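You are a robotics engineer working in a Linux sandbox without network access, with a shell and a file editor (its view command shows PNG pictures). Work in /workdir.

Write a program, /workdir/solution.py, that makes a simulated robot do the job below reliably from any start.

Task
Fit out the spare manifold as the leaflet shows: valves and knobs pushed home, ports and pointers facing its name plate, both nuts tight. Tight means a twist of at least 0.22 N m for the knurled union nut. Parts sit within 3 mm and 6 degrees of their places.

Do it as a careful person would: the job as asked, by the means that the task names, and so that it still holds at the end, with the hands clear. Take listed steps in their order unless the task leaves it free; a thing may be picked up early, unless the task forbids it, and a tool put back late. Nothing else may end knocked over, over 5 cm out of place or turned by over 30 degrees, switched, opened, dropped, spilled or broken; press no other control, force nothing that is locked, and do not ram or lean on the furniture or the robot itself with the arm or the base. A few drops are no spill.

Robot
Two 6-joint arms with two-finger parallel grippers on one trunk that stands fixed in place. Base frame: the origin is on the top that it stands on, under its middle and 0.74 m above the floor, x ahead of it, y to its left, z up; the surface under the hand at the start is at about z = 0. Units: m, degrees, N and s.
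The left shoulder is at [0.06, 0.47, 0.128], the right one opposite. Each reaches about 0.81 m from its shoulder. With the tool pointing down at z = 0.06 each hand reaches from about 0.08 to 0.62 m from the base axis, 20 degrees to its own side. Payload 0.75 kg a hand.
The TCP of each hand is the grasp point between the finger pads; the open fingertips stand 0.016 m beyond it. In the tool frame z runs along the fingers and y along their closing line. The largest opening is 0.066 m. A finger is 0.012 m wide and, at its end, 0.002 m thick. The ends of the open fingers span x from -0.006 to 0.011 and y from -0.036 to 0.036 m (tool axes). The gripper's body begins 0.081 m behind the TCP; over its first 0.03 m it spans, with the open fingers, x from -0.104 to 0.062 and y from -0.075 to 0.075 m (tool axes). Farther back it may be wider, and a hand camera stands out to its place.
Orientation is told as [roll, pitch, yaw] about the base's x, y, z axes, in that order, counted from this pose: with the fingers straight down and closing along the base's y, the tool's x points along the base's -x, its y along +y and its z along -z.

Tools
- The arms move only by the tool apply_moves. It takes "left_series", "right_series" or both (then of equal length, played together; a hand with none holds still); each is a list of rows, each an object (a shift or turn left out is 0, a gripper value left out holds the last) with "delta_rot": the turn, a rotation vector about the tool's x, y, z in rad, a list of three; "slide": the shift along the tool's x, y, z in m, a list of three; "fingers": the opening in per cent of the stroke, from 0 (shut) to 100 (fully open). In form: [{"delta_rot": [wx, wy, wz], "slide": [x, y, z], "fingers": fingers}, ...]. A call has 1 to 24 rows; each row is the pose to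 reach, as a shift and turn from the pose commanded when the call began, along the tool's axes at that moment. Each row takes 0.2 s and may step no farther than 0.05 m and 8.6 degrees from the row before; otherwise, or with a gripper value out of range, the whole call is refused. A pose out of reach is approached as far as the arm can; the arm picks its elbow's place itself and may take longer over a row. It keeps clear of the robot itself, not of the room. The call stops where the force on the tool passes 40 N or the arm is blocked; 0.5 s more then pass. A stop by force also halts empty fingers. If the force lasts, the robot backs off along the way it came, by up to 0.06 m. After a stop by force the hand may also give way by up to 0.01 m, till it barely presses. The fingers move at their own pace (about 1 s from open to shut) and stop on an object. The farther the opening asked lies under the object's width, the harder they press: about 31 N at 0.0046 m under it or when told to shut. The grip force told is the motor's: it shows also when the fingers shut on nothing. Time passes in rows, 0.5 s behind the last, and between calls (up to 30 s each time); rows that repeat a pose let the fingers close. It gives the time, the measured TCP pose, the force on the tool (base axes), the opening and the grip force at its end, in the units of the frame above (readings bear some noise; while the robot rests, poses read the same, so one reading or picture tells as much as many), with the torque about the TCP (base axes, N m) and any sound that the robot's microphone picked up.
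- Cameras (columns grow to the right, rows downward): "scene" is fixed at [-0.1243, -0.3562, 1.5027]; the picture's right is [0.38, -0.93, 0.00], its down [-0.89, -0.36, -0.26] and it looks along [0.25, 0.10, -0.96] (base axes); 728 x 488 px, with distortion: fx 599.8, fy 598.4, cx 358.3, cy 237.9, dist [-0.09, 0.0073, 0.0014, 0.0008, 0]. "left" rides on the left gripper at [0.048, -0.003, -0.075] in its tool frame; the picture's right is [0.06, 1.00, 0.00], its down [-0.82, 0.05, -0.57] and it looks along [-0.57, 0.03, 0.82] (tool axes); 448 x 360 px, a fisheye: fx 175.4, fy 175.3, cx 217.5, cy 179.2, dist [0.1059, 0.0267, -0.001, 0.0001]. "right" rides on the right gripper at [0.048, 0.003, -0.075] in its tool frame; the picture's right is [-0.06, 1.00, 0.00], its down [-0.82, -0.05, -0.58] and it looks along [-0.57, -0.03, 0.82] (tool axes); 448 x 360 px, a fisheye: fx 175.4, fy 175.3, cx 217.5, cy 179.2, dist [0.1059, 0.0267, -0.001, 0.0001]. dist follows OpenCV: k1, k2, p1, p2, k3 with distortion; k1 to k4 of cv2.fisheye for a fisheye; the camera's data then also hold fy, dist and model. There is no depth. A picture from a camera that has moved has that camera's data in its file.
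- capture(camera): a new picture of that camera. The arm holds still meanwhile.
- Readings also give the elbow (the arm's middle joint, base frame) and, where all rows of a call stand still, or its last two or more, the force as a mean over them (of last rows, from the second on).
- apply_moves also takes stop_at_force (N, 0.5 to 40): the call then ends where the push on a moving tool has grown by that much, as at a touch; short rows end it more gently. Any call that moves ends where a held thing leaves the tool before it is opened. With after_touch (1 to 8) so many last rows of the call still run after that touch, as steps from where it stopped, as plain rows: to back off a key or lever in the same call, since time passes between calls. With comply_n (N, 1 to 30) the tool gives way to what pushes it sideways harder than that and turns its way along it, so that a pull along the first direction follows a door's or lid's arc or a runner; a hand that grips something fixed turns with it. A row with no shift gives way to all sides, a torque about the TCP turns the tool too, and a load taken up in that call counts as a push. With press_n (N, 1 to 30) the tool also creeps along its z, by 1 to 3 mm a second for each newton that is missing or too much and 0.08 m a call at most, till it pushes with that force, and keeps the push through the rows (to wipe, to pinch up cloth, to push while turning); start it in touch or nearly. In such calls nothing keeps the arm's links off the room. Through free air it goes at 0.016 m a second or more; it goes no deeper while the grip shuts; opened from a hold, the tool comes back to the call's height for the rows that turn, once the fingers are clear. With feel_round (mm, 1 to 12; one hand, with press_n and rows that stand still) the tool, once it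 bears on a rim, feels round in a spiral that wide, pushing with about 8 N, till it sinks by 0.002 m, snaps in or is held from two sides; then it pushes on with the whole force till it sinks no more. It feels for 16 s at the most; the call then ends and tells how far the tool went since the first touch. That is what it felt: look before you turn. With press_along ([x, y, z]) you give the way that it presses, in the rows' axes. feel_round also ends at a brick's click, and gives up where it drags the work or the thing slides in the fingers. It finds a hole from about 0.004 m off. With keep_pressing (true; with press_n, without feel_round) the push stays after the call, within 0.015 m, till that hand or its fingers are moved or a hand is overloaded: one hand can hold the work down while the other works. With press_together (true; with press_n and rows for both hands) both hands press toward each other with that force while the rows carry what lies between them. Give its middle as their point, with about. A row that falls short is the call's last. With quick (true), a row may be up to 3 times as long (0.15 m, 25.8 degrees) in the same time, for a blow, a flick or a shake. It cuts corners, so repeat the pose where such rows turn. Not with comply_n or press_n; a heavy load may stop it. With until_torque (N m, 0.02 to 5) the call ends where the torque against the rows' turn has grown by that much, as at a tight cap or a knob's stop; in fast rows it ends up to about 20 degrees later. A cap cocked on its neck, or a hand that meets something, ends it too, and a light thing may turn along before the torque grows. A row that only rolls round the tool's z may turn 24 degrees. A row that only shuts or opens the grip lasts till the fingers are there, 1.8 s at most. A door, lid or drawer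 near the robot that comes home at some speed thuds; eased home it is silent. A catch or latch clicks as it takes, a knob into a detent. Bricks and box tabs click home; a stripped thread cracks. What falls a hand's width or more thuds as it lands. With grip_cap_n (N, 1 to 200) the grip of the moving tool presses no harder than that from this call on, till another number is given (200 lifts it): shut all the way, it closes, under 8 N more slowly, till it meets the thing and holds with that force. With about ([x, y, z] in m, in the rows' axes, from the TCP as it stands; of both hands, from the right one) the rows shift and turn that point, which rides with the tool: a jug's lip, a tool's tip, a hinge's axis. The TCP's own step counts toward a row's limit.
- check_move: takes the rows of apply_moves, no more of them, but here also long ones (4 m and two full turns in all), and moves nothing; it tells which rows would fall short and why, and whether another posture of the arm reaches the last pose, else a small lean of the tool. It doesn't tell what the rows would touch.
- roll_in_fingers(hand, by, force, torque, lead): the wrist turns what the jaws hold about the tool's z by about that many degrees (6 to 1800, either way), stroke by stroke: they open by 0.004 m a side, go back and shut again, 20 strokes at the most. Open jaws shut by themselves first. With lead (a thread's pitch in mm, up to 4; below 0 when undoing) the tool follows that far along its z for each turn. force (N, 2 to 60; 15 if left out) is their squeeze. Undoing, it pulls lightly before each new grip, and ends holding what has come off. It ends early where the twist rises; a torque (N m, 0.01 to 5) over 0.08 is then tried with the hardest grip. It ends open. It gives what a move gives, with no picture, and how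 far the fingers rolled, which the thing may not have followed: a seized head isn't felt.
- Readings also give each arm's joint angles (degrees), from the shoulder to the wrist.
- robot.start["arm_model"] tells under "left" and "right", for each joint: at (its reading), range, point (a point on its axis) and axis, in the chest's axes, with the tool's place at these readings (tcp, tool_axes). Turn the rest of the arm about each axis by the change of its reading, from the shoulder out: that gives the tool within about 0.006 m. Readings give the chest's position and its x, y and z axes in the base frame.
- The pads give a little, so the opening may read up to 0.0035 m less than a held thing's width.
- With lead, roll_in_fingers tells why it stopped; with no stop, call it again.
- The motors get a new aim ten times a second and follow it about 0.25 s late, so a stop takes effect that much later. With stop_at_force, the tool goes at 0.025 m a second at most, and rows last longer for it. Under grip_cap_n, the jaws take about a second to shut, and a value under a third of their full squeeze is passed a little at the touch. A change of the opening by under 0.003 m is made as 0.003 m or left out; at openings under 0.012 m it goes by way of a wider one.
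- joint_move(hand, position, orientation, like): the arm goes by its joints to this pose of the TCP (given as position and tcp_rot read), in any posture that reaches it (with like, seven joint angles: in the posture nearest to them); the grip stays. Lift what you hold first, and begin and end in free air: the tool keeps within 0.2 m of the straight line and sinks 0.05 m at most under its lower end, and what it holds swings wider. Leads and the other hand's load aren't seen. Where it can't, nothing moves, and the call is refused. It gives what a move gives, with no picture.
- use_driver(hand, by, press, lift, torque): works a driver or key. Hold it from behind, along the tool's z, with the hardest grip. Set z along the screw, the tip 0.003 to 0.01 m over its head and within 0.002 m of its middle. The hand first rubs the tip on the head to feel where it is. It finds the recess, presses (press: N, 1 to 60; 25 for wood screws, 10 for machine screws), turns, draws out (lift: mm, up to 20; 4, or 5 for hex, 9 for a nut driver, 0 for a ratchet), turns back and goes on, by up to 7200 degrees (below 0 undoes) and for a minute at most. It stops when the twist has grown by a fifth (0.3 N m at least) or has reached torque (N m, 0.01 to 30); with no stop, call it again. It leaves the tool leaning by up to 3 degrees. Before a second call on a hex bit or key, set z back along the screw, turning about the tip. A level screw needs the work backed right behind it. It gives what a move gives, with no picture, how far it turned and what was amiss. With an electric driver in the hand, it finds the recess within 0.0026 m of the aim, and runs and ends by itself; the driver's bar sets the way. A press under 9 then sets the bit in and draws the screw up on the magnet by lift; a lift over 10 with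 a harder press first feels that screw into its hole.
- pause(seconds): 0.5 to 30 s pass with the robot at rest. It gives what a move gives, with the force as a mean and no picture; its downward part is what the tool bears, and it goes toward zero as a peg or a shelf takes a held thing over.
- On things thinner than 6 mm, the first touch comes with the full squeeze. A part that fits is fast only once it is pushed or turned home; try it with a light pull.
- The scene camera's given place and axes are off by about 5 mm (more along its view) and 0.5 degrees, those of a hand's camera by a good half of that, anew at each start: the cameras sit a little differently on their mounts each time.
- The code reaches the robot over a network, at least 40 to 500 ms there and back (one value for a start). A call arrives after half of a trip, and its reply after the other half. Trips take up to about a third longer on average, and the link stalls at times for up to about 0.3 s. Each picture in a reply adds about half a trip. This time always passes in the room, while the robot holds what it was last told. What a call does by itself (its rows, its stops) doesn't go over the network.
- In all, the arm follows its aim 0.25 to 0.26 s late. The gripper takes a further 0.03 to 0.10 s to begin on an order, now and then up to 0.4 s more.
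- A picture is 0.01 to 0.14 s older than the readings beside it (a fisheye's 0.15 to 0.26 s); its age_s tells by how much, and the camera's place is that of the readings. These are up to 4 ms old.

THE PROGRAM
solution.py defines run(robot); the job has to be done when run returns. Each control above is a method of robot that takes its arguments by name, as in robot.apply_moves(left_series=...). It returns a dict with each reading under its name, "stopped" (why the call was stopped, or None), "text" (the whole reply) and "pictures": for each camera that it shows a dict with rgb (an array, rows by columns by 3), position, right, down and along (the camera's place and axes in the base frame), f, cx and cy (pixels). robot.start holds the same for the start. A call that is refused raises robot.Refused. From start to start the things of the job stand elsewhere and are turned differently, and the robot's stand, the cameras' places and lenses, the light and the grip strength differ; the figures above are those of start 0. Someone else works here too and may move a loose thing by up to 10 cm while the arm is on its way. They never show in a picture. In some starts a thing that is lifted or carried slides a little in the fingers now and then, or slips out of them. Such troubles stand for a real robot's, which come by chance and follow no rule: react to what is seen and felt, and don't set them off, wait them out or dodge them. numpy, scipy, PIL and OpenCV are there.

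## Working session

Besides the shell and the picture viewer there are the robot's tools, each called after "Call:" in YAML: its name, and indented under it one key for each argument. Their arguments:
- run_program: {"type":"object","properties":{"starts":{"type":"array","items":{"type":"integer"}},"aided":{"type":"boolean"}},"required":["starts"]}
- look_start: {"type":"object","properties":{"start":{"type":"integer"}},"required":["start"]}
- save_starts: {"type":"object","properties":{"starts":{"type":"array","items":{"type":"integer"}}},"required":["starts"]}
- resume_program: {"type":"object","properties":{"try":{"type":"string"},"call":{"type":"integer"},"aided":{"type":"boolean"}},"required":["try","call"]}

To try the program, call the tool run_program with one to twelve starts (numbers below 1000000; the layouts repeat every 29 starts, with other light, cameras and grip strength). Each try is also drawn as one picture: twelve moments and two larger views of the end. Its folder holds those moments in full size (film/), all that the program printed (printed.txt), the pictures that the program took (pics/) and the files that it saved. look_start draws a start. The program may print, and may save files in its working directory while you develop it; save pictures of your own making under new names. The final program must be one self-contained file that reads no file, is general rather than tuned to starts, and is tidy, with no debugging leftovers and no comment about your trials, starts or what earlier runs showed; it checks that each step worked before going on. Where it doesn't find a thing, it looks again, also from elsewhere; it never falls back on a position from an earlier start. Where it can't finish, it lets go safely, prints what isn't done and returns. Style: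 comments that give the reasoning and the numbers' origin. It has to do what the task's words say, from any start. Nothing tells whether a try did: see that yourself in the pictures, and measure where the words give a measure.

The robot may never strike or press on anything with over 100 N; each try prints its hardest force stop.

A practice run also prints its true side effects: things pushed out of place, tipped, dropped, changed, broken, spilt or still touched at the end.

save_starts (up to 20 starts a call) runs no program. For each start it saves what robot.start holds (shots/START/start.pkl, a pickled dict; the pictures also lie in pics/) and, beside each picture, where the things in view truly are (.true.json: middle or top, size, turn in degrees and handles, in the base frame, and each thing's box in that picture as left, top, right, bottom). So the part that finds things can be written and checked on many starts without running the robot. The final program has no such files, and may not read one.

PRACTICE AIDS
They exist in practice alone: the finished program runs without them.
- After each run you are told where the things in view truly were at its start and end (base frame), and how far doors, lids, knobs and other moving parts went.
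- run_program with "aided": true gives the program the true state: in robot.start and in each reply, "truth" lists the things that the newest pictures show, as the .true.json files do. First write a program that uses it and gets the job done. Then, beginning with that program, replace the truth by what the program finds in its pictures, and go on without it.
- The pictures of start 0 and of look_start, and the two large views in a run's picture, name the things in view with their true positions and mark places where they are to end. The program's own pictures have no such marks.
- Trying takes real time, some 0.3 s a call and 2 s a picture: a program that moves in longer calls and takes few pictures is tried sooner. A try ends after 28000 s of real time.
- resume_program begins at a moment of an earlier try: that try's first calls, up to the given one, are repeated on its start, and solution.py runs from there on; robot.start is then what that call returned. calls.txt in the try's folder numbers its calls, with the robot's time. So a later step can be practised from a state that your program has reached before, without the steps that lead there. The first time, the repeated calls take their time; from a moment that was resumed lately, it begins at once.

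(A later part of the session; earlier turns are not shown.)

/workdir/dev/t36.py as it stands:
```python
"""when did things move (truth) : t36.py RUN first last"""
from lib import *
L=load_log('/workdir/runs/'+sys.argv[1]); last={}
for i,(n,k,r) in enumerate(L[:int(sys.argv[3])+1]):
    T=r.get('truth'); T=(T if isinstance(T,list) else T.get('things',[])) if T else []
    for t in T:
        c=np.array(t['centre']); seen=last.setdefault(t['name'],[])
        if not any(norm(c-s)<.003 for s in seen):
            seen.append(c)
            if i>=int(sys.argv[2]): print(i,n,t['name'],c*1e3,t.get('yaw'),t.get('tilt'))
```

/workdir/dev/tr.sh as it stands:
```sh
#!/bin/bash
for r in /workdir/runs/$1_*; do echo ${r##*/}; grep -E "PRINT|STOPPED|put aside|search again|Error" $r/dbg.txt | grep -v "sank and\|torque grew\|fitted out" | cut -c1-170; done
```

```bash
cd /workdir; cp old/final_v1.py solution.py; dev/tr.sh 035
```

```text
035_start160
77 164s == search again
482 898s PRINT valve 1: a valve was not where it had been seen
482 898s == search again
535 991s == search again
589 1097s == search again
883 1551s PRINT knob 2: a knob was not where it had been seen
885 1554s PRINT knob 2: no hand can take the knob and set it down
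1110 1928s PRINT Not done: valve 4, knob 4
035_start163
035_start164
035_start165
403 650s PRINT right union nut: the nut did not go down into its place
403 650s == put aside
437 716s   STOPPED stopped in row 4 (right hand): the force on the tool passed its limit at 44 N (the readings are from after the stop); the commanded pose is now the mea
486 764s PRINT right union nut: the nut has tipped between the fingers
486 764s == put aside
522 830s   STOPPED stopped in row 4 (right hand): the force on the tool passed its limit at 47 N (the readings are from after the stop); the commanded pose is now the mea
549 860s   STOPPED stopped in row 4 (right hand): the force on the tool passed its limit at 42 N (the readings are from after the stop); the commanded pose is now the mea
583 893s PRINT right union nut: the nut has tipped between the fingers
583 893s == put aside
618 964s   STOPPED stopped in row 4 (right hand): the force on the tool passed its limit at 45 N (the readings are from after the stop); the commanded pose is now the mea
668 1012s PRINT right union nut: the nut has tipped between the fingers
668 1012s == put aside
704 1082s   STOPPED stopped in row 4 (right hand): the force on the tool passed its limit at 40 N (the readings are from after the stop); the commanded pose is now the me
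720 1098s   STOPPED stopped in row 4 (right hand): the force on the tool passed its limit at 43 N (the readings are from after the stop); the commanded pose is now the me
754 1130s PRINT right union nut: the nut has tipped between the fingers
754 1130s == put aside
790 1204s   STOPPED stopped in row 4 (right hand): the force on the tool passed its limit at 45 N (the readings are from after the stop); the commanded pose is now the me
838 1256s PRINT right union nut: the nut has tipped between the fingers
838 1256s == put aside
910 1379s PRINT right union nut: the nut has tipped between the fingers
910 1379s == put aside
1005 1511s PRINT right union nut: the nut has tipped between the fingers
1005 1511s == put aside
1500 2226s PRINT Not done: right union nut
035_start166
68 151s PRINT left centring ring: a ring was not where it had been seen
035_start167
035_start168
120 206s PRINT hose nipple: a nipple was not where it had been seen
120 206s == search again
243 375s PRINT left union nut: the hose nipple does not sit right
247 382s PRINT hose nipple: a nut was not where it had been seen
247 382s == search again
289 431s == search again
322 476s == search again
371 540s PRINT hose nipple: a nipple was not where it had been seen
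380 556s   STOPPED stopped in row 6 (right hand): the held thing left the tool; the commanded pose is now the measured one
381 557s PRINT right union nut: a nut slipped out of the fingers
811 1209s PRINT knob 1: the knob did not go down into its place
811 1209s == put aside
841 1268s PRINT knob 1: a knob was not where it had been seen
1220 1825s PRINT Not done: hose nipple, left union nut
```

```bash
cd /workdir; cat dev/d.sh; W=190 dev/d.sh 035_start160 0 110 "held|sink|sunk|closed" | head -60; echo ......; W=190 dev/d.sh 035_start160 470 640 "held|sink|sunk|closed" | head -50; cd dev; python t36.py 035_start160 20 640 | grep -v "ring\|nipple\|plug\|nut"
```

```text
#!/bin/bash
# d.sh RUN first last [grep -v pattern]
awk -v a=$2 -v b=$3 '$1>=a && $1<=b' /workdir/runs/$1/dbg.txt | grep -v "${4:-recognise\|^[0-9]* [0-9]*s *put [0-9]\|put at\|sink from}" | sed -e 's/ tilt/ t/; s/  */ /g; s/\[ /[/g; s/ vs last \[[^]]*\]//; s/the commanded pose is now the measured one//; s/ [0-9]*s / /' | cut -c1-${W:-150}
77 search done; missing ['nipple'] cpu 42
77 valve[134.8 -444.7 13.6] t91 hd32 s1.44(e0.83) err[-0.2 -1.7 -1.4] tt90 ty32
77 valve[146.1 -123.2 14.4] t90 hd138 s1.43(e0.79) err[0.1 -0.2 -0.6] tt90 ty138
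77 valve[-237.8 -309.4 13.8] t90 hd-99 s1.26(e0.71) err[-0.8 -0.4 -1.2] tt90 ty-100
77 valve[78.6 -68.5 15.4] t88 hd-35 s1.27(e0.72) err[0.6 -0.5 -0.6] tt85 ty-3
77 nut[-22.2 218.6 12.4] t2 hd-0 s1.51(e0.75) err[-0.2 -3.4 -4.6] tt15 ty-53
77 nut[173.2 192.5 12.9] t1 hd-0 s1.40(e0.83) err[0.2 0.5 -0.1] tt0 ty-92
77 knob[271.7 249.2 11.6] t91 hd98 s1.37(e0.57) err[-0.3 0.2 -0.4] tt90 ty99
77 knob[-120.6 106. 11.4] t90 hd-53 s1.22(e0.58) err[-0.6 0. -0.6] tt90 ty-52
77 knob[303.4 311.7 11.8] t91 hd85 s1.35(e0.55) err[-0.6 0.7 -0.2] tt90 ty87
77 knob[-49.1 111.2 15.7] t90 hd115 s1.41(e0.56) err[0.9 0.2 -2.3] tt90 ty115
77 plug[-175.9 254.3 20.3] t1 hd0 s1.38(e0.74) err[-0.9 0.3 0.3] tt0 ty-88
77 ring[98.8 29.1 6.4] t1 hd-0 s1.30(e0.74) err[-0.2 0.1 0.4] tt0 ty165
77 ring[-115.1 -73.6 6.5] t1 hd0 s1.38(e0.77) err[-0.1 0.4 0.5] tt0 ty167
77 == search again
......
474 recognise valve[-153.2 98.3 39. ] t173 hd-105 s0.22(e0.19) err[-16.2 0.3 24. ] tt90 ty162
474 recognise valve[-146.8 118.6 39.3] t171 hd-105 s0.30(e0.27) err[-9.8 20.6 24.3] tt90 ty162
474 recognise valve[-158. 83.4 35.6] t170 hd-104 s0.16(e0.16) err[-21. -14.6 20.6] tt90 ty162
474 recognise valve[-172.1 109.2 9.8] t90 hd162 s0.70(e0.55) err[-35.1 11.2 -5.2] tt90 ty162
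474 recognise valve[-139.9 88.9 15.5] t90 hd-18 s0.46(e0.34) err[-2.9 -9.1 0.5] tt90 ty162
474 recognise valve[-151.4 104.8 37. ] t172 hd-106 s0.24(e0.20) err[-14.4 6.8 22. ] tt90 ty162
474 recognise valve[-129.4 122.4 12.5] t88 hd-18 s0.33(e0.30) err[7.6 24.4 -2.5] tt90 ty162
474 recognise valve[33.2 -30.6 38.7] t0 hd70 s0.23(e0.19) err[-44.8 37.4 22.7] tt85 ty-3
474 recognise valve[106.3 -85.7 38.3] t179 hd-80 s0.12(e0.15) err[28.3 -17.7 22.3] tt85 ty-3
474 recognise valve[-146.7 119. 39. ] t172 hd-106 s0.29(e0.26) err[-9.7 21. 24. ] tt90 ty162
478 recognise valve[-173.1 109.6 15. ] t90 hd162 s0.76(e0.55) err[-36.1 11.6 0. ] tt90 ty162
482 recognise valve[-138.9 93.1 14.2] t90 hd-18 s0.51(e0.36) err[-1.9 -4.9 -0.8] tt90 ty162
482 search done; missing ['valve'] cpu 95
482 examine valve 1 z14.6 xy [-167.2 -29.2] valve[-137.3 98.1 13.9] t90 hd-18 s1.19(e0.75) err[-0.3 0.1 -1.1] tt90 ty162 2
482 PRINT valve 1: a valve was not where it had been seen
482 == search again
523 recognise valve[-150.3 94.9 33.3] t171 hd-121 s0.33(e0.27) err[-13.3 -3.1 18.3] tt90 ty162
523 recognise valve[-151.5 109. 38.5] t178 hd-107 s0.19(e0.18) err[-14.5 11. 23.5] tt90 ty162
523 recognise valve[-157.9 81.9 32.5] t169 hd-113 s0.14(e0.14) err[-20.9 -16.1 17.5] tt90 ty162
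523 recognise valve[-172.9 109.7 15.1] t90 hd162 s0.64(e0.51) err[-35.9 11.7 0.1] tt90 ty162
523 recognise valve[-177.3 96.2 15.1] t91 hd162 s0.24(e0.24) err[-40.3 -1.8 0.1] tt90 ty162
523 recognise valve[-171.5 -519.2 60.1] t1 hd21 s0.24(e0.15) err[65.5 -210.2 45.1] tt90 ty-100
523 recognise valve[-166. -511.6 63.4] t14 hd-169 s0.59(e0.32) err[71. -202.6 48.4] tt90 ty-100
523 recognise valve[-151.1 106.7 13.9] t74 hd121 s0.35(e0.26) err[-14.1 8.7 -1.1] tt90 ty162
523 recognise valve[-238.5 -352.4 58.4] t6 hd-152 s0.13(e0.07) err[-1.5 -43.4 43.4] tt90 ty-100
523 recognise valve[-170.4 564.4 60.5] t180 hd-43 s0.11(e0.17) err[-33.4 466.4 45.5] tt90 ty162
530 recognise valve[-173.3 109.4 15.2] t90 hd162 s0.66(e0.52) err[-36.3 11.4 0.2] tt90 ty162
535 recognise valve[-160.8 -510. 60.4] t177 hd42 s0.16(e0.14) err[76.2 -201. 45.4] tt90 ty-100
535 search done; missing ['valve'] cpu 113
535 == search again
570 recognise valve[-158.2 104.1 38.5] t6 hd-108 s0.26(e0.25) err[-21.2 6.1 23.5] tt90 ty162
570 recognise valve[-155.5 110.8 36.6] t174 hd72 s0.42(e0.33) err[-18.5 12.8 21.6] tt90 ty162
570 recognise valve[-150.4 89.1 30.3] t145 hd-116 s0.56(e0.38) err[-13.4 -8.9 15.3] tt90 ty162
570 recognise valve[-172.8 109.8 14.9] t90 hd162 s0.58(e0.46) err[-35.8 11.8 -0.1] tt90 ty162
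570 recognise valve[-141.1 90.3 22.8] t91 hd-83 s0.47(e0.35) err[-4.1 -7.7 7.8] tt90 ty162
570 recognise valve[-212.6 -356.5 59.8] t176 hd-173 s0.27(e0.19) err[24.4 -47.5 44.8] tt90 ty-100
570 recognise valve[-264.3 408.7 54.2] t175 hd138 s0.84(e0.46) err[-127.3 310.7 39.2] tt90 ty162
570 recognise valve[-157.5 103. 11.7] t61 hd-146 s0.48(e0.32) err[-20.5 5. -3.3] tt90 ty162
570 recognise valve[-156.5 -393.7 36.4] t90 hd-135 s0.59(e0.31) err[80.5 -84.7 21.4] tt90 ty-100
570 recognise valve[-324.7 -401.3 38.2] t86 hd155 s0.15(e0.14) err[-87.7 -92.3 23.2] tt90 ty-100
575 recognise valve[-264.1 415.8 47.5] t16 hd135 s0.51(e0.35) err[-127.1 317.8 32.5] tt90 ty162
580 recognise valve[-170.1 -381.6 39.2] t97 hd175 s0.09(e0.12) err[66.9 -72.6 24.2] tt90 ty-100
585 recognise valve[-173.2 109.3 15.4] t91 hd162 s0.62(e0.49) err[-36.2 11.3 0.4] tt90 ty162
589 recognise valve[-157.3 94.6 29.8] t33 hd-111 s0.58(e0.40) err[-20.3 -3.4 14.8] tt90 ty162
589 search done; missing ['valve'] cpu 137
589 == search again
630 recognise valve[-158.6 111.2 33.3] t169 hd69 s0.30(e0.25) err[-21.6 13.2 18.3] tt90 ty162
630 recognise valve[-160.2 97.1 30.6] t175 hd67 s0.25(e0.23) err[-23.2 -0.9 15.6] tt90 ty162
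630 recognise valve[-135. 117. 38.4] t178 hd-32 s0.15(e0.14) err[2. 19. 23.4] tt90 ty162
630 recognise valve[-172.9 109.8 14.6] t90 hd162 s0.68(e0.50) err[-35.9 11.8 -0.4] tt90 ty162
60 apply_moves leaflet [619. 550. 133.] -90.0 0
126 apply_moves cream stem knob [230.  89.  69.] 115.0 90
128 apply_moves cream stem knob [230.  88. 109.] 114.0 90
129 apply_moves cream stem knob [404.  98. 153.] 27.0 91
130 apply_moves cream stem knob [424.  78.  22.] 26.0 91
132 apply_moves cream stem knob [425.  77.  16.] 26.0 91
133 apply_moves cream stem knob [424.  77.  12.] 27.0 91
442 apply_moves manifold y valve [ 409. -456.   32.] -36.0 126
444 apply_moves manifold y valve [302. -78. 119.] -67.0 47
445 apply_moves manifold y valve [261.   8. 148.] -75.0 36
446 apply_moves manifold y valve [249.  93. 128.] -75.0 36
448 apply_moves manifold y valve [248.  92. 118.] -75.0 36
450 apply_moves manifold y valve [248.  93. 121.] -75.0 36
453 apply_moves manifold y valve [248.  93. 114.] -75.0 35
455 apply_moves manifold y valve [249. 106. 108.] -78.0 41
456 apply_moves manifold y valve [247. 108. 105.] -79.0 36
457 apply_moves cream stem knob [174.  71.  12.] -46.0 90
457 apply_moves manifold y valve [135.  81.  22.] -18.0 90
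458 joint_move cream stem knob [180.  57.  12.] -59.0 90
458 joint_move manifold y valve [143.  78.  15.] 162.0 90
475 apply_moves valve board [ 328. -321.   11.] -86.0 0
569 apply_moves leaflet [624. 550. 133.] -89.0 0
```

```bash
cd /workdir; cat src/h_*
```

```text
# ---------------------------------------------------------------------------------------------
# The survey: where the manifold stands, how far the arms' readings are off, and what lies around.
# ---------------------------------------------------------------------------------------------

def find_manifold(view):
    """The manifold in the scene camera's picture; it is searched across all that both hands can reach."""
    fitted = []
    for x, y in itertools.product((0.24, 0.32), np.arange(-0.3, 0.3, 0.06)):
        guess = MANIFOLD.at(shift(x, y))
        if view.shows(view.project(guess.middle)):
            guess = sweep([view], guess, guess.pose, spread_of((28, 24, 12), (0.3, 0.3, 4)), count=1000)[0]
            fitted.append(fit([view], guess, known_to((30, 30, 8), (0.4, 0.4, 5)), (4, 2, 2)))
    return best_of(fitted)


def find_bench(room):
    """Park the arms, find the manifold and set up the bench frame; gives the scene camera's view."""
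    for arm in room.arms:
        arm.jump_to(PARKED)
    for _ in range(3):
        room.link.call('pause', seconds=0.5)
        view = View(room.link.picture('scene'))
        view.arms = [arm.body(with_hand=True) for arm in room.arms]
        seen = find_manifold(view)
        if seen.share > 0.45:
            break
    else:
        raise Trouble('the manifold was not found')
    base = inv(shift(*seen.pose[:2, 3]) @ yaw(heading(seen.pose[:3, 0])))
    for arm in room.arms:
        arm.base = base
    view.pose = inv(seen.pose) @ view.pose
    view.arms = [arm.body(with_hand=True) for arm in room.arms]
    mast = Thing('mast', Shape(20).lathe([(50, 0), (50, 45), (36, 70), (36, 900)]), base)
    room.fixed = [MANIFOLD, mast] + [arm.foot() for arm in room.arms]
    return view


def calibration_views(room, arm):
    """Look at the manifold's nearer half from five sides."""
    views = []
    for y, slant in ((0.1, 0), (0.14, 30), (0.05, 30), (0.12, 40), (0.08, 20)):
        view = room.look_at(np.array([0, arm.side * y, 0.09]), 0.22, [arm], views, slant * DEG)
        views += [view] if view else []
    return views


def bench_views(room, arm, distance, xs, ys, slant=0.0):
    """Look down on this arm's side of the bench, patch by patch in a zigzag."""
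    views = []
    for column, y in enumerate(np.array(ys) * arm.side):
        for x in xs[::(-1) ** column]:
            point = np.array([x, y, 0])
            ways = [norm(point - a.shoulder[:3, 3]) for a in (arm, room.other(arm))]
            tall = [thing for thing in room.fixed if thing.kind in ('mast', 'arm', 'leaflet')]
            if (y or ways[0] <= ways[1]) and gaps(point + 0.015 * EZ, tall) > 0:
                views.append(room.look_at(point, distance, [arm], slant=slant))
    return [view for view in views if view]


def survey(room):
    views = [find_bench(room)]
    # Nothing on the bench reaches up to the hands if they keep out of this, even 30 mm off their readings.
    unexplored = Shape().bulk((-400, -900, 0), (600, 1200, 160)).bulk((280, -900, 0), (600, 1200, 300))
    room.fixed.append(Thing('unexplored', unexplored, np.eye(4)))
    for arm in room.arms:
        own = calibration_views(room, arm) + bench_views(room, arm, 0.3, (-0.19, 0, 0.17), (0, 0.22, 0.44))
        for view in own:
            arm.place_camera(view)
        views += own
    room.fixed.pop()
    return views


def find_scenery(room, views):
    """Boards, leaflets and the like, each fitted to the four views that show most of it.
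    Their long edges fit at many places, so each patch of 30 by 20 mm is searched by itself."""
    for thing, (x, y, degrees) in make_scenery():
        shown = sorted(views, key=lambda view: -len(Edges(view, thing, room.fixed, gap=7.0).points))[:4]
        fitted = []
        for patch in itertools.product(np.arange(-x, x + 1, 30) * MM, np.arange(-y, y + 1, 20) * MM):
            guess = thing.at(shift(*patch) @ thing.pose)
            guess = sweep(shown, guess, shift(*guess.middle), spread_of((13, 8, 0.5), (0.1, 0.1, degrees)), room.fixed, 2000)[0]
            fitted.append(fit(shown, guess, loosely(guess, (8, 8, 1.5), (0.3, 0.3, 3)), (5, 3, 2), room.fixed))
        if best_of(fitted).share > 0.4:
            room.fixed.append(best_of(fitted))


def missing(room, kinds=COUNTS):
    """Those of the kinds of which not all parts are known."""
    known = [part.kind for part in room.parts + [arm.load for arm in room.arms if arm.load]]
    return [kind for kind in kinds if known.count(kind) < COUNTS[kind]]


def close_views(room, point, distance, count):
    views = []
    for slant in (10, 30, 30)[:count]:
        view = room.look_at(point, distance, unlike=views, slant=slant * DEG)
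        views += [view] if view else []
    return views


def search(room, views, low=(-0.32, -0.6), high=(0.38, 0.62)):
    """Find the missing parts in that area of these views; a doubtful place is looked at more closely."""
    maps = {}

    def accept(part, least):
        if sureness(part) > least and missing(room, [part.kind]) and possible(part, room.things()):
            room.parts.append(part)
            for bench in maps.values():
                bench.erase(part)
            return True
        return False

    for kinds in (['valve'], ['nut'], ['knob'], ['plug', 'ring'], ['nipple']):
        doubtful = []
        for n, level in enumerate(LEVELS):
            if not missing(room, kinds):
                break
            if level not in maps:
                maps[level] = BenchMap(views, low, high, level, room.things())
            for guesses in maps[level].guesses(missing(room, kinds)):
                part = recognise(views, guesses, room.things())
                if not accept(part, 1):
                    doubtful.append((part, guesses))
                if not missing(room, kinds) or len(doubtful) >= 5 * (n + 1):
                    break
        for part, guesses in sorted(doubtful, key=lambda pair: -sureness(pair[0]))[:4]:
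            if missing(room, kinds) and sureness(part) > 0.4 and possible(part, room.things()):
                close = close_views(room, part.middle, 0.19, 2)
                accept(recognise(close, guesses, room.things(), part), 0.85)


def search_near(room, point):
    """Look for missing parts round this place; one that someone has moved is within 0.1 m."""
    point = point * (1, 1, 0)
    search(room, close_views(room, point, 0.25, 3), point[:2] - 0.17, point[:2] + 0.17)


def search_again(room):
    """Go over the whole bench anew, each time from other places and at another slant."""
    dx, dy, slant = ((0, 0.1, 0), (0.06, 0, 12 * DEG), (-0.03, 0.05, 24 * DEG))[room.searches]
    room.searches += 1
    xs, ys = np.array([-0.24, -0.09, 0.09, 0.24]) + dx, np.array([0, 0.18, 0.36]) + dy
    arms = sorted(room.arms, key=lambda arm: arm is not room.working)
    search(room, [view for arm in arms for view in bench_views(room, arm, 0.25, xs, ys, slant)])
```

```bash
cd /workdir; W=200 dev/d.sh 035_start160 425 458 "xxx"; ls runs/035_start160/v | awk -F_ '$1>=430 && $1<=462' | tr '\n' ' '; cat dev/v.py
```

```text
429 tighten 0.56 [0.1 -0.1 -0.6 -0. 0.1 13.1]
434 examine right union nut z80.6 xy [-0.1 -0.1] nut[0. -162.4 93.1] t1 hd-180 s1.31(e0.78) err[0. -0.4 1.1] tt0 ty-24 2
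434 == bring valve 1
436 recognise valve[134.8 -444.8 14.2] t90 hd32 s1.27(e0.74) err[-0.2 -1.8 -0.8] tt90 ty32
436 take right valve[135.4 -445. 15.3] t90 hd32 s1.44(e0.83) err[0.4 -2. 0.3] tt90 ty32 band [0. 0. 7.] lean 45 cost 1.2 toolz [-0.4 0.6 -0.7]
438 last look valve[135. -444.1 13.8] t90 hd32 s0.95(e0.55) err[-0. -1.1 -1.2] tt90 ty32
440 closed in [0.3 0.2 -0.6 -0.1 -0. -0. ] q [-13.1 28.6 102.3 28.7 85.4 -146. ]
443 held w24.7 vs plan [-0.4 -0.2 -0. 0.1 0. -0. ] valve[134.7 -445.6 62. ] t89 hd32 s0.02(e0.02) err[5.7 -9.6 30. ] tt126 ty-36
443 put 24
447 held w23.8 vs plan [-0.4 -0.2 -0. 0.1 0. -0. ] valve[-16.2 86.5 139.2] t1 hd-150 s0.04(e0.05) err[14.8 -26.5 11.2] tt36 ty-75
451 held w23.8 vs plan [-0.4 -0.2 -0. 0.1 0. -0. ] valve[-16.7 86.4 131.4] t0 hd-150 s0.03(e0.04) err[15.3 -26.6 10.4] tt36 ty-75
452 sink from [0. 0.2 20.3] q [53.9 36.9 69.7 47.3 61.5 94.6]
455 press 6 [5.6 97.9 92.6] F [3.7 10.6 10.7] w23.8
456 STOPPED stopped in row 3 (right hand): it sank and bears again, or is held from two sides; 
456 press 6 [3.1 101.7 86.9] F [-2.3 -0.9 -2.4] w23.8
456 sunk [-1.6 13.5 2.3] F [-2.3 -0.9 -2.4] w23.8
458 anchor moved [-0. 0.1 0.1] in 0.9 s
0434_exam0.png 0434_exam1.png 0436_rec.png 0438_take.png 0443_held.png 0447_held.png 0451_held.png """v.py RUN first last [cols] [pattern]: tiles the overlays of those calls"""
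import sys,glob,os,cv2,numpy as np
run,a,b=sys.argv[1],int(sys.argv[2]),int(sys.argv[3]); cols=int(sys.argv[4]) if len(sys.argv)>4 else 6; pat=sys.argv[5] if len(sys.argv)>5 else ''
fs=[f for f in sorted(glob.glob('/workdir/runs/%s/v/*%s*.png'%(run,pat))) if a<=int(os.path.basename(f)[:4])<=b][:36]
ims=[cv2.putText(cv2.imread(f),os.path.basename(f)[:-4],(3,14),0,.5,(0,0,255),1,cv2.LINE_AA) for f in fs]
while len(ims)%cols: ims.append(np.zeros_like(ims[0]))
cv2.imwrite('/tmp/a.png',np.vstack([np.hstack(ims[i:i+cols]) for i in range(0,len(ims),cols)]))
```

```bash
cd /workdir; W=200 dev/d.sh 035_start165 290 440 "recognise" | head -70
```

```text
291 closed in [0.1 0.2 0.7 -0.2 -0. -0.1] q [37.7 36.3 80.6 -17.4 88.5 -32.7]
294 held w38.4 vs plan [-1.1 0.1 -0.1 -0. -1.9 -0.1] nut[138.3 -101. 68.5] t89 hd163 s1.85(e0.80) err[0.3 -0. 0.5] tt90 ty165
294 put 24
297 held w38.4 vs plan [-1.1 0.1 -0.1 -0. -1.9 -0.1] nut[-2. -162.3 160.1] t0 hd165 s1.65(e0.71) err[-0. 0.7 1.1] tt179 ty-101
301 held w38.4 vs plan [-1.1 0.1 -0.1 -0. -1.9 -0.1] nut[0.3 -163.3 150.6] t0 hd165 s1.64(e0.71) err[-0.7 -0.3 0.6] tt179 ty-101
302 sink from [-0.3 -0.7 50.2] q [1.8 5.4 115.9 39.9 102.5 -139.7]
309 sunk [-0.3 0.3 13.6] F [2.6 -9.2 35.6] w38.4
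312 held w38.4 vs plan [-1.1 0.1 -0.1 -0. -1.9 -0.1] nut[-0.3 -162.4 160.1] t0 hd165 s1.68(e0.73) err[-1.3 -0.4 0.1] tt179 ty-101
315 held w38.4 vs plan [-1.1 0.1 -0.1 -0. -1.9 -0.1] nut[-0.3 -162.8 150.8] t0 hd165 s1.54(e0.67) err[-1.3 0.2 0.8] tt179 ty-101
316 sink from [0.3 -0.6 50.9] q [1.8 5.3 115.7 39.9 102.5 -139.7]
323 sunk [-0.7 -0.2 12.8] F [0.8 -7.9 35.9] w38.4
326 held w38.4 vs plan [-1.8 -0.1 -0.1 -0.5 -3.7 0.6] nut[-0. -161.4 160.5] t2 hd165 s1.82(e0.79) err[-1. 0.6 0.5] tt179 ty-101
328 held w38.4 vs plan [-1.8 -0.1 -0.1 -0.5 -3.7 0.6] nut[0.4 -162.9 150.7] t0 hd165 s1.54(e0.66) err[-0.6 1.1 0.7] tt178 ty-100
329 sink from [-0.3 -0.9 50.4] q [2.1 4.1 116.3 39.2 101.4 -139.9]
336 sunk [-0.8 -0.1 13.5] F [1.6 -8.6 35.6] w38.4
342 held w38.4 vs plan [-1.8 -0.1 -0.1 -0.5 -3.7 0.6] nut[-1.4 -163. 159.2] t0 hd-45 s1.95(e0.85) err[-0.4 -1. 0.2] tt179 ty49
345 held w38.4 vs plan [-1.8 -0.1 -0.1 -0.5 -3.7 0.6] nut[-0.5 -161.7 151.7] t0 hd-45 s1.82(e0.79) err[-0.5 -1.7 0.7] tt179 ty50
346 sink from [-0. -0.2 50.9] q [59.3 6.5 113.1 -36.8 104.1 140.4]
353 sunk [-0.7 -0.4 13.1] F [-5.5 8.4 34.3] w38.4
356 held w38.4 vs plan [-1.8 -0.1 -0.1 -0.5 -3.7 0.6] nut[-0.7 -161.6 160.2] t0 hd-45 s1.97(e0.86) err[0.3 -1.6 0.2] tt179 ty49
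358 held w38.4 vs plan [-1.8 -0.1 -0.1 -0.5 -3.7 0.6] nut[-0.5 -162.5 151.1] t0 hd-45 s1.80(e0.78) err[-0.5 -1.5 0.1] tt179 ty49
359 sink from [-1. 0.3 50.7] q [59.2 6.5 113.2 -36.9 103.9 140. ]
366 sunk [-0.9 -0.6 12.8] F [-4.4 7.5 34.8] w38.4
369 held w38.4 vs plan [-1.8 -0.1 -0.1 -0.5 -3.7 0.6] nut[-0.6 -162.2 159.9] t0 hd-45 s1.95(e0.85) err[0.4 -1.2 0.9] tt179 ty49
372 held w38.4 vs plan [-1.8 -0.1 -0.1 -0.5 -3.7 0.6] nut[-0.4 -161.4 151.3] t0 hd-45 s1.87(e0.81) err[0.6 -1.4 0.3] tt179 ty49
373 sink from [0.1 0.1 51.1] q [59.3 6.2 113.4 -36.7 104. 140.2]
380 sunk [-0.7 -0.5 12.7] F [-7.5 5.4 35.6] w38.4
383 held w38.4 vs plan [-1.8 -0.1 -0.1 -0.5 -3.7 0.6] nut[-1.2 -162.4 160. ] t0 hd-45 s1.92(e0.83) err[-0.2 -1.4 1. ] tt179 ty49
386 held w38.4 vs plan [-1.8 -0.1 -0.1 -0.5 -3.7 0.6] nut[-0.3 -161.7 151.9] t0 hd-45 s1.78(e0.77) err[-0.3 -1.7 -0.1] tt179 ty49
387 sink from [-0.2 0.4 50.4] q [58.9 6.2 113.8 -37.2 103.7 139.9]
394 sunk [-1.1 -0.9 12.8] F [-9.9 4.5 36.8] w38.4
397 held w38.4 vs plan [-1.8 -0.1 -0.1 -0.5 -3.7 0.6] nut[-1.3 -161.7 159.3] t0 hd-45 s1.92(e0.83) err[-0.3 -1.7 0.3] tt178 ty50
399 held w38.4 vs plan [-1.8 -0.1 -0.1 -0.5 -3.7 0.6] nut[-0.6 -162.2 151.3] t0 hd-45 s1.77(e0.77) err[0.4 -1.2 0.3] tt179 ty50
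400 sink from [-0.9 0.2 49.8] q [59.5 6.7 112.8 -36.3 104.2 140.4]
402 sunk [0.7 -1.6 46.9] F [-2.5 4.2 29.1] w38.4
403 PRINT right union nut: the nut did not go down into its place
403 == put aside
404 held w38.4 vs plan [-1.8 -0.1 -0.1 -0.5 -3.7 0.6] nut[-2.2 -158.1 158.9] t0 hd-45 s1.92(e0.83) err[-0.2 -1.1 -0.1] tt179 ty49
404 STAGE
407 held w38.4 vs plan [-1.8 -0.1 -0.1 -0.5 -3.7 0.6] nut[176.3 -146.1 25.6] t0 hd-11 s1.85(e0.81) err[1.3 -1.1 0.6] tt179 ty83
409 sink from [-0.2 0.1 3.6] q [44.2 27. 113.3 -69.1 62.5 133.1]
410 sunk [0.8 0.3 1.2] F [0.2 0.6 7.4] w38.4
412 == bring right union nut
416 take right nut[178.2 -144.4 12.9] t1 hd-11 s1.20(e0.63) err[0.2 -0.4 -0.1] tt180 ty83 band [0. 0. 15.] lean 0 cost 0.0 toolz [0. 0. -1.]
419 last look nut[178.8 -144.9 13.9] t1 hd-11 s0.95(e0.51) err[0.8 -0.9 0.9] tt180 ty83
421 closed in [0.8 0.1 -0.4 -0. -0. 0.2] q [20.4 23.7 96.8 1.4 60.5 -43.6]
424 held w38.7 vs plan [-2.4 -0.1 -1.1 0.4 5.8 0.2] nut[177.7 -145.1 63. ] t6 hd-11 s1.00(e0.57) err[0.7 -0.1 2. ] tt180 ty83
424 put 24
427 held w38.7 vs plan [-2.4 -0.1 -1.1 0.4 5.8 0.2] nut[-1.2 -161.1 161.2] t0 hd-45 s0.88(e0.49) err[0.8 -0.1 2.2] tt174 ty49
429 held w38.7 vs plan [-2.4 -0.1 -1.1 0.4 5.8 0.2] nut[-0.4 -162.7 151. ] t0 hd-45 s0.88(e0.49) err[0.6 0.3 2. ] tt174 ty49
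430 sink from [0.5 0.4 51.3] q [31.3 -20.9 124.1 0.2 70.8 1.8]
437 STOPPED stopped in row 4 (right hand): the force on the tool passed its limit at 44 N (the readings are from after the stop); 
437 sunk [1.7 0.3 10.3] F [-3.1 -3.2 -4.4] w39.0
438 anchor moved [-0.1 -0.3 0.1] in 0.8 s
```

```bash
cd /workdir; W=200 dev/d.sh 035_start165 235 291 "xxx" | head -30; cd dev; python t36.py 035_start165 20 291 | grep nut | tail -12; cd ..; echo; W=200 dev/d.sh 035_start168 110 250 "recognise" | head -60;  cd dev; python t36.py 035_start168 100 400 | grep "nipple\|nut"
```

```text
242 stroke False Tz 0.07 [-0.9 0.8 2.8 0.1 -0.4 -60.2] w38.4
252 STOPPED stopped in row 14 (right hand): the torque grew by the amount asked; 
252 stroke True Tz -0.16 [0.7 0.7 -0.2 -0.4 -0.2 -157.9] w38.7
254 anchor moved [0.4 0.2 -0. ] in 0.8 s
260 tighten 0.49 [0.2 0.1 -0.2 -0.1 0.2 4.1]
265 examine left union nut z80.9 xy [-0.1 0. ] nut[0.2 162. 93.4] t1 hd-180 s1.38(e0.75) err[0.2 0. 1.4] tt0 ty-92 2
265 == bring right union nut
267 recognise nut[-193.5 92. 12.2] t177 hd179 s1.18(e0.58) err[0.5 -0. -0.8] tt0 ty75
267 take right nut[-192.9 92.3 13.4] t177 hd179 s1.20(e0.63) err[1.1 0.3 0.4] tt0 ty75 band [0. 0. 10.] lean 150 cost 1.5 toolz [-0.4 -0.1 -0.9]
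271 last look nut[-195.4 92.3 11.3] t177 hd179 s0.79(e0.60) err[-1.4 0.3 -1.7] tt0 ty75
273 closed in [0.2 -0.7 -0.8 0. 0.2 0.1] q [72.6 25.7 99. 25.4 70.7 47.4]
276 held w38.7 vs plan [-0.3 0.3 -0.2 0.8 0.5 0.3] nut[-194.9 92.3 59.5] t178 hd179 s0.83(e0.58) err[-0.9 0.3 -2.5] tt0 ty75
276 STAGE
280 held w38.7 vs plan [-0.3 0.3 -0.2 0.8 0.5 0.3] nut[140.8 -101.1 33. ] t90 hd166 s0.57(e0.31) err[0.8 0.9 0. ] tt87 ty163
282 sink from [0.2 0.1 3.1] q [1.6 24.4 121.8 79.6 62.6 -124. ]
283 sunk [-0.4 0.4 1.2] F [1.4 -0.5 7. ] w38.7
285 == bring right union nut
287 recognise nut[138.1 -101.2 20.9] t91 hd166 s1.09(e0.53) err[1.1 -0.2 0.9] tt90 ty165
287 take right nut[137.9 -100.8 20.1] t91 hd166 s1.20(e0.63) err[0.9 0.2 0.1] tt90 ty165 band [0. 0. 15.] lean 60 cost 0.3 toolz [-0.1 -0.5 -0.9]
289 last look nut[138.4 -101.5 21.2] t90 hd166 s1.45(e0.67) err[1.4 -0.5 1.2] tt90 ty165
291 closed in [0.1 0.2 0.7 -0.2 -0. -0.1] q [37.7 36.3 80.6 -17.4 88.5 -32.7]
196 apply_moves knurled union nut [279.  -7. 117.] -79.0 1
197 apply_moves knurled union nut [280.  -8. 111.] -79.0 1
198 apply_moves knurled union nut [279.  -8. 104.] -79.0 1
199 apply_moves knurled union nut [280.  -8.  98.] -79.0 0
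233 apply_moves knurled union nut [280.  -8.  95.] 41.0 0
252 apply_moves knurled union nut [280.  -8.  92.] -90.0 0
275 apply_moves knurled union nut [ 86. -78.  61.] 75.0 0
277 apply_moves knurled union nut [ 87. -78. 101.] 75.0 0
278 apply_moves knurled union nut [ 500. -269.  180.] 162.0 86
279 apply_moves knurled union nut [ 420. -272.   33.] 163.0 87
281 apply_moves knurled union nut [ 420. -272.   22.] 163.0 87
284 apply_moves knurled union nut [ 417. -271.   20.] 165.0 90

120 search done; missing ['nipple'] cpu 63
120 PRINT hose nipple: a nipple was not where it had been seen
120 == search again
161 search done; missing [] cpu 65
161 == bring hose nipple
165 take left nipple[330.9 252.6 20.1] t0 hd-8 s1.06(e0.50) err[1.9 -0.4 0.1] tt0 ty-131 band [0. 0. 25.] lean 30 cost 0.5 toolz [0.5 -0.1 -0.9]
168 last look nipple[330.2 252.7 20.3] t0 hd-8 s1.45(e0.69) err[1.2 -0.3 0.3] tt0 ty-131
170 closed in [-0.4 0.1 -0.1 -0.1 0. 0.2] q [-31.3 41. 71.3 17.8 40.7 146.1]
173 held w12.6 vs plan [-0.1 0.1 -0.2 0.1 0.2 -0.2] nipple[330.1 252.9 67.2] t1 hd-8 s1.11(e0.64) err[0.1 -0.1 0.2] tt0 ty-131
173 put 24
176 held w12.6 vs plan [-0.1 0.1 -0.2 0.1 0.2 -0.2] nipple[-0.9 163.4 130. ] t0 hd-45 s1.42(e0.70) err[0.1 0.4 -1. ] tt1 ty-168
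180 held w12.6 vs plan [-0.1 0.1 -0.2 0.1 0.2 -0.2] nipple[-1. 161.8 122.9] t0 hd-45 s1.33(e0.66) err[0. -0.2 -1.1] tt1 ty-168
181 sink from [-0.2 0.4 7.7] q [-64.1 0.5 113.6 15. 38.5 151.3]
182 sunk [0.4 0.8 -1.3] F [1.5 -0.9 6.2] w12.6
187 examine hose nipple z93.7 xy [-0.6 0.1] nipple[-0.5 162.4 113.7] t1 hd180 s1.36(e0.64) err[-0.5 -0.6 -0.3] tt0 ty-168 2
187 == bring blanking plug
189 take right plug[198.9 152.8 20.2] t1 hd-0 s1.22(e0.67) err[0.9 0.8 0.2] tt0 ty-28 band [0. 0. 25.] lean 45 cost 0.5 toolz [0.5 0.5 -0.7]
192 last look plug[198.7 153.7 20.7] t1 hd-0 s1.60(e0.82) err[0.7 1.7 0.7] tt0 ty-28
194 closed in [1. 0.4 -0.1 -0. 0.1 0.2] q [55.2 51.6 56.1 -14.8 29.1 20.1]
197 held w12.3 vs plan [-0.6 0.2 -1. -0.6 0.3 0.4] plug[198.2 153.5 70.9] t1 hd-0 s1.32(e0.66) err[0.2 1.5 0.9] tt0 ty-28
197 put 24
200 held w12.3 vs plan [1.4 0.3 0.5 -0.3 -0.4 0.1] plug[-0.2 -162.6 128.5] t1 hd-105 s1.23(e0.62) err[-0.2 0.4 -0.5] tt1 ty-135
204 held w12.3 vs plan [1.4 0.3 0.5 -0.3 -0.4 0.1] plug[-0.6 -162.7 123.6] t0 hd-105 s1.16(e0.58) err[-0.6 -0.7 -0.4] tt1 ty-135
205 sink from [-0.7 -0.6 7. ] q [67.5 12.9 102.5 -34. 94.6 133.7]
206 sunk [-0.1 0.3 0.2] F [-0.4 1.4 6. ] w12.3
211 examine blanking plug z93.7 xy [0. 0.5] plug[-0.3 -161.6 113.7] t1 hd180 s1.32(e0.65) err[-0.3 -0.6 -0.3] tt0 ty-135 2
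211 == bring left union nut
214 take left nut[-132.9 417.7 12.7] t1 hd-0 s1.18(e0.75) err[0.1 0.7 -0.3] tt0 ty-174 band [0. 0. 15.] lean 15 cost 0.1 toolz [-0.1 0.2 -1. ]
216 last look nut[-132.6 417.8 11.4] t1 hd0 s1.06(e0.55) err[0.4 0.8 -1.6] tt0 ty-174
218 closed in [1.1 0.4 -0.5 -0.2 0.3 0.1] q [-56.1 -10.9 147.7 1.7 58. 2.5]
221 held w38.8 vs plan [-2.6 0.1 0.7 0.2 -5.6 -0.1] nut[-131.7 417. 60.2] t6 hd-0 s1.45(e0.80) err[1.3 -1. -2.8] tt0 ty-174
221 put 24
224 held w38.8 vs plan [-2.6 0.1 0.7 0.2 -5.6 -0.1] nut[1.4 163.3 161.3] t0 hd45 s1.01(e0.60) err[1.4 0.3 -1.7] tt6 ty-129
227 held w38.8 vs plan [-2.6 0.1 0.7 0.2 -5.6 -0.1] nut[0.3 162.6 151.4] t0 hd45 s1.05(e0.62) err[1.3 -0.4 -2.6] tt6 ty-129
228 sink from [0.8 0.5 51.6] q [-53.4 28.4 64.4 -12.9 103.4 -39.6]
235 sunk [0.1 1.1 1.9] F [3.6 -3.4 9.7] w38.8
243 examine hose nipple z93.8 xy [-2.6 0.6] nipple[-1.7 162.8 113.8] t3 hd179 s1.16(e0.56) err[-0.7 -0.2 -0.2] tt0 ty-168 3
243 PRINT left union nut: the hose nipple does not sit right
247 LOSE nut[0. 162.1 101.4] t0 hd45 s1.18(e0.75) err[0. 0.1 3.4] tt0 ty-130
247 search done; missing ['nut'] cpu 78
247 PRINT hose nipple: a nut was not where it had been seen
247 == search again
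172 apply_moves hose nipple [610. 183.  67.] -131.0 0
174 apply_moves hose nipple [525. 234. 146.] -131.0 0
175 apply_moves hose nipple [279.  93. 131.] -168.0 1
177 apply_moves hose nipple [279.  93. 122.] -168.0 1
182 apply_moves hose nipple [280.  92. 114.] -168.0 1
220 apply_moves knurled union nut [147. 348.  63.] -174.0 0
222 apply_moves knurled union nut [191. 280. 210.] -174.0 0
223 apply_moves knurled union nut [280.  93. 163.] -129.0 6
225 apply_moves knurled union nut [279.  93. 154.] -129.0 6
229 apply_moves knurled union nut [280.  94. 144.] -129.0 6
230 apply_moves knurled union nut [279.  92. 136.] -129.0 6
231 apply_moves knurled union nut [279.  93. 130.] -129.0 6
232 apply_moves knurled union nut [278.  94. 122.] -129.0 6
233 apply_moves knurled union nut [279.  93. 115.] -129.0 6
234 apply_moves knurled union nut [279.  93. 109.] -129.0 6
235 apply_moves knurled union nut [278.  93. 104.] -129.0 4
236 apply_moves knurled union nut [280.  92.  98.] -130.0 0
391 apply_moves hose nipple [170. 125.  25.] -100.0 42
391 apply_moves knurled union nut [209.  95.  13.] -55.0 180
392 apply_moves hose nipple [106. 203.  11.] -44.0 101
394 apply_moves hose nipple [ 95. 206.  11.] -174.0 101
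```

```bash
cd /workdir; ls; wc -l src/*; md5sum solution.py old/final_v1.py; cat dev/mk.sh; cat dev/build.py
```

```text
cache
dev
old
pics
runs
shots
solution.py
src
start0
   139 src/a_geom.py
   240 src/b_shape.py
    63 src/c_parts.py
   242 src/d_view.py
   332 src/e_arm.py
   132 src/f_room.py
   271 src/g_find.py
   146 src/h_survey.py
   148 src/i_plan.py
   204 src/j_hand.py
   331 src/k_job.py
    27 src/l_run.py
  2275 total
d14129699670c8ae5d0a4ed515692463  solution.py
d14129699670c8ae5d0a4ed515692463  old/final_v1.py
#!/bin/bash
cd /workdir && python dev/build.py dev/x_dbg.py && sed -i 's/troubles=7; until=2300/troubles=14; until=2800/' solution.py && python -c "import ast;ast.parse(open('solution.py').read())"
"""build.py [extra files]: concatenates src/*.py (+ extras) into solution.py"""
import sys,glob
parts=[open(f).read().strip('\n') for f in sorted(glob.glob('/workdir/src/*.py'))+sys.argv[1:]]
open('/workdir/solution.py','w').write('\n\n\n'.join(parts)+'\n')
```

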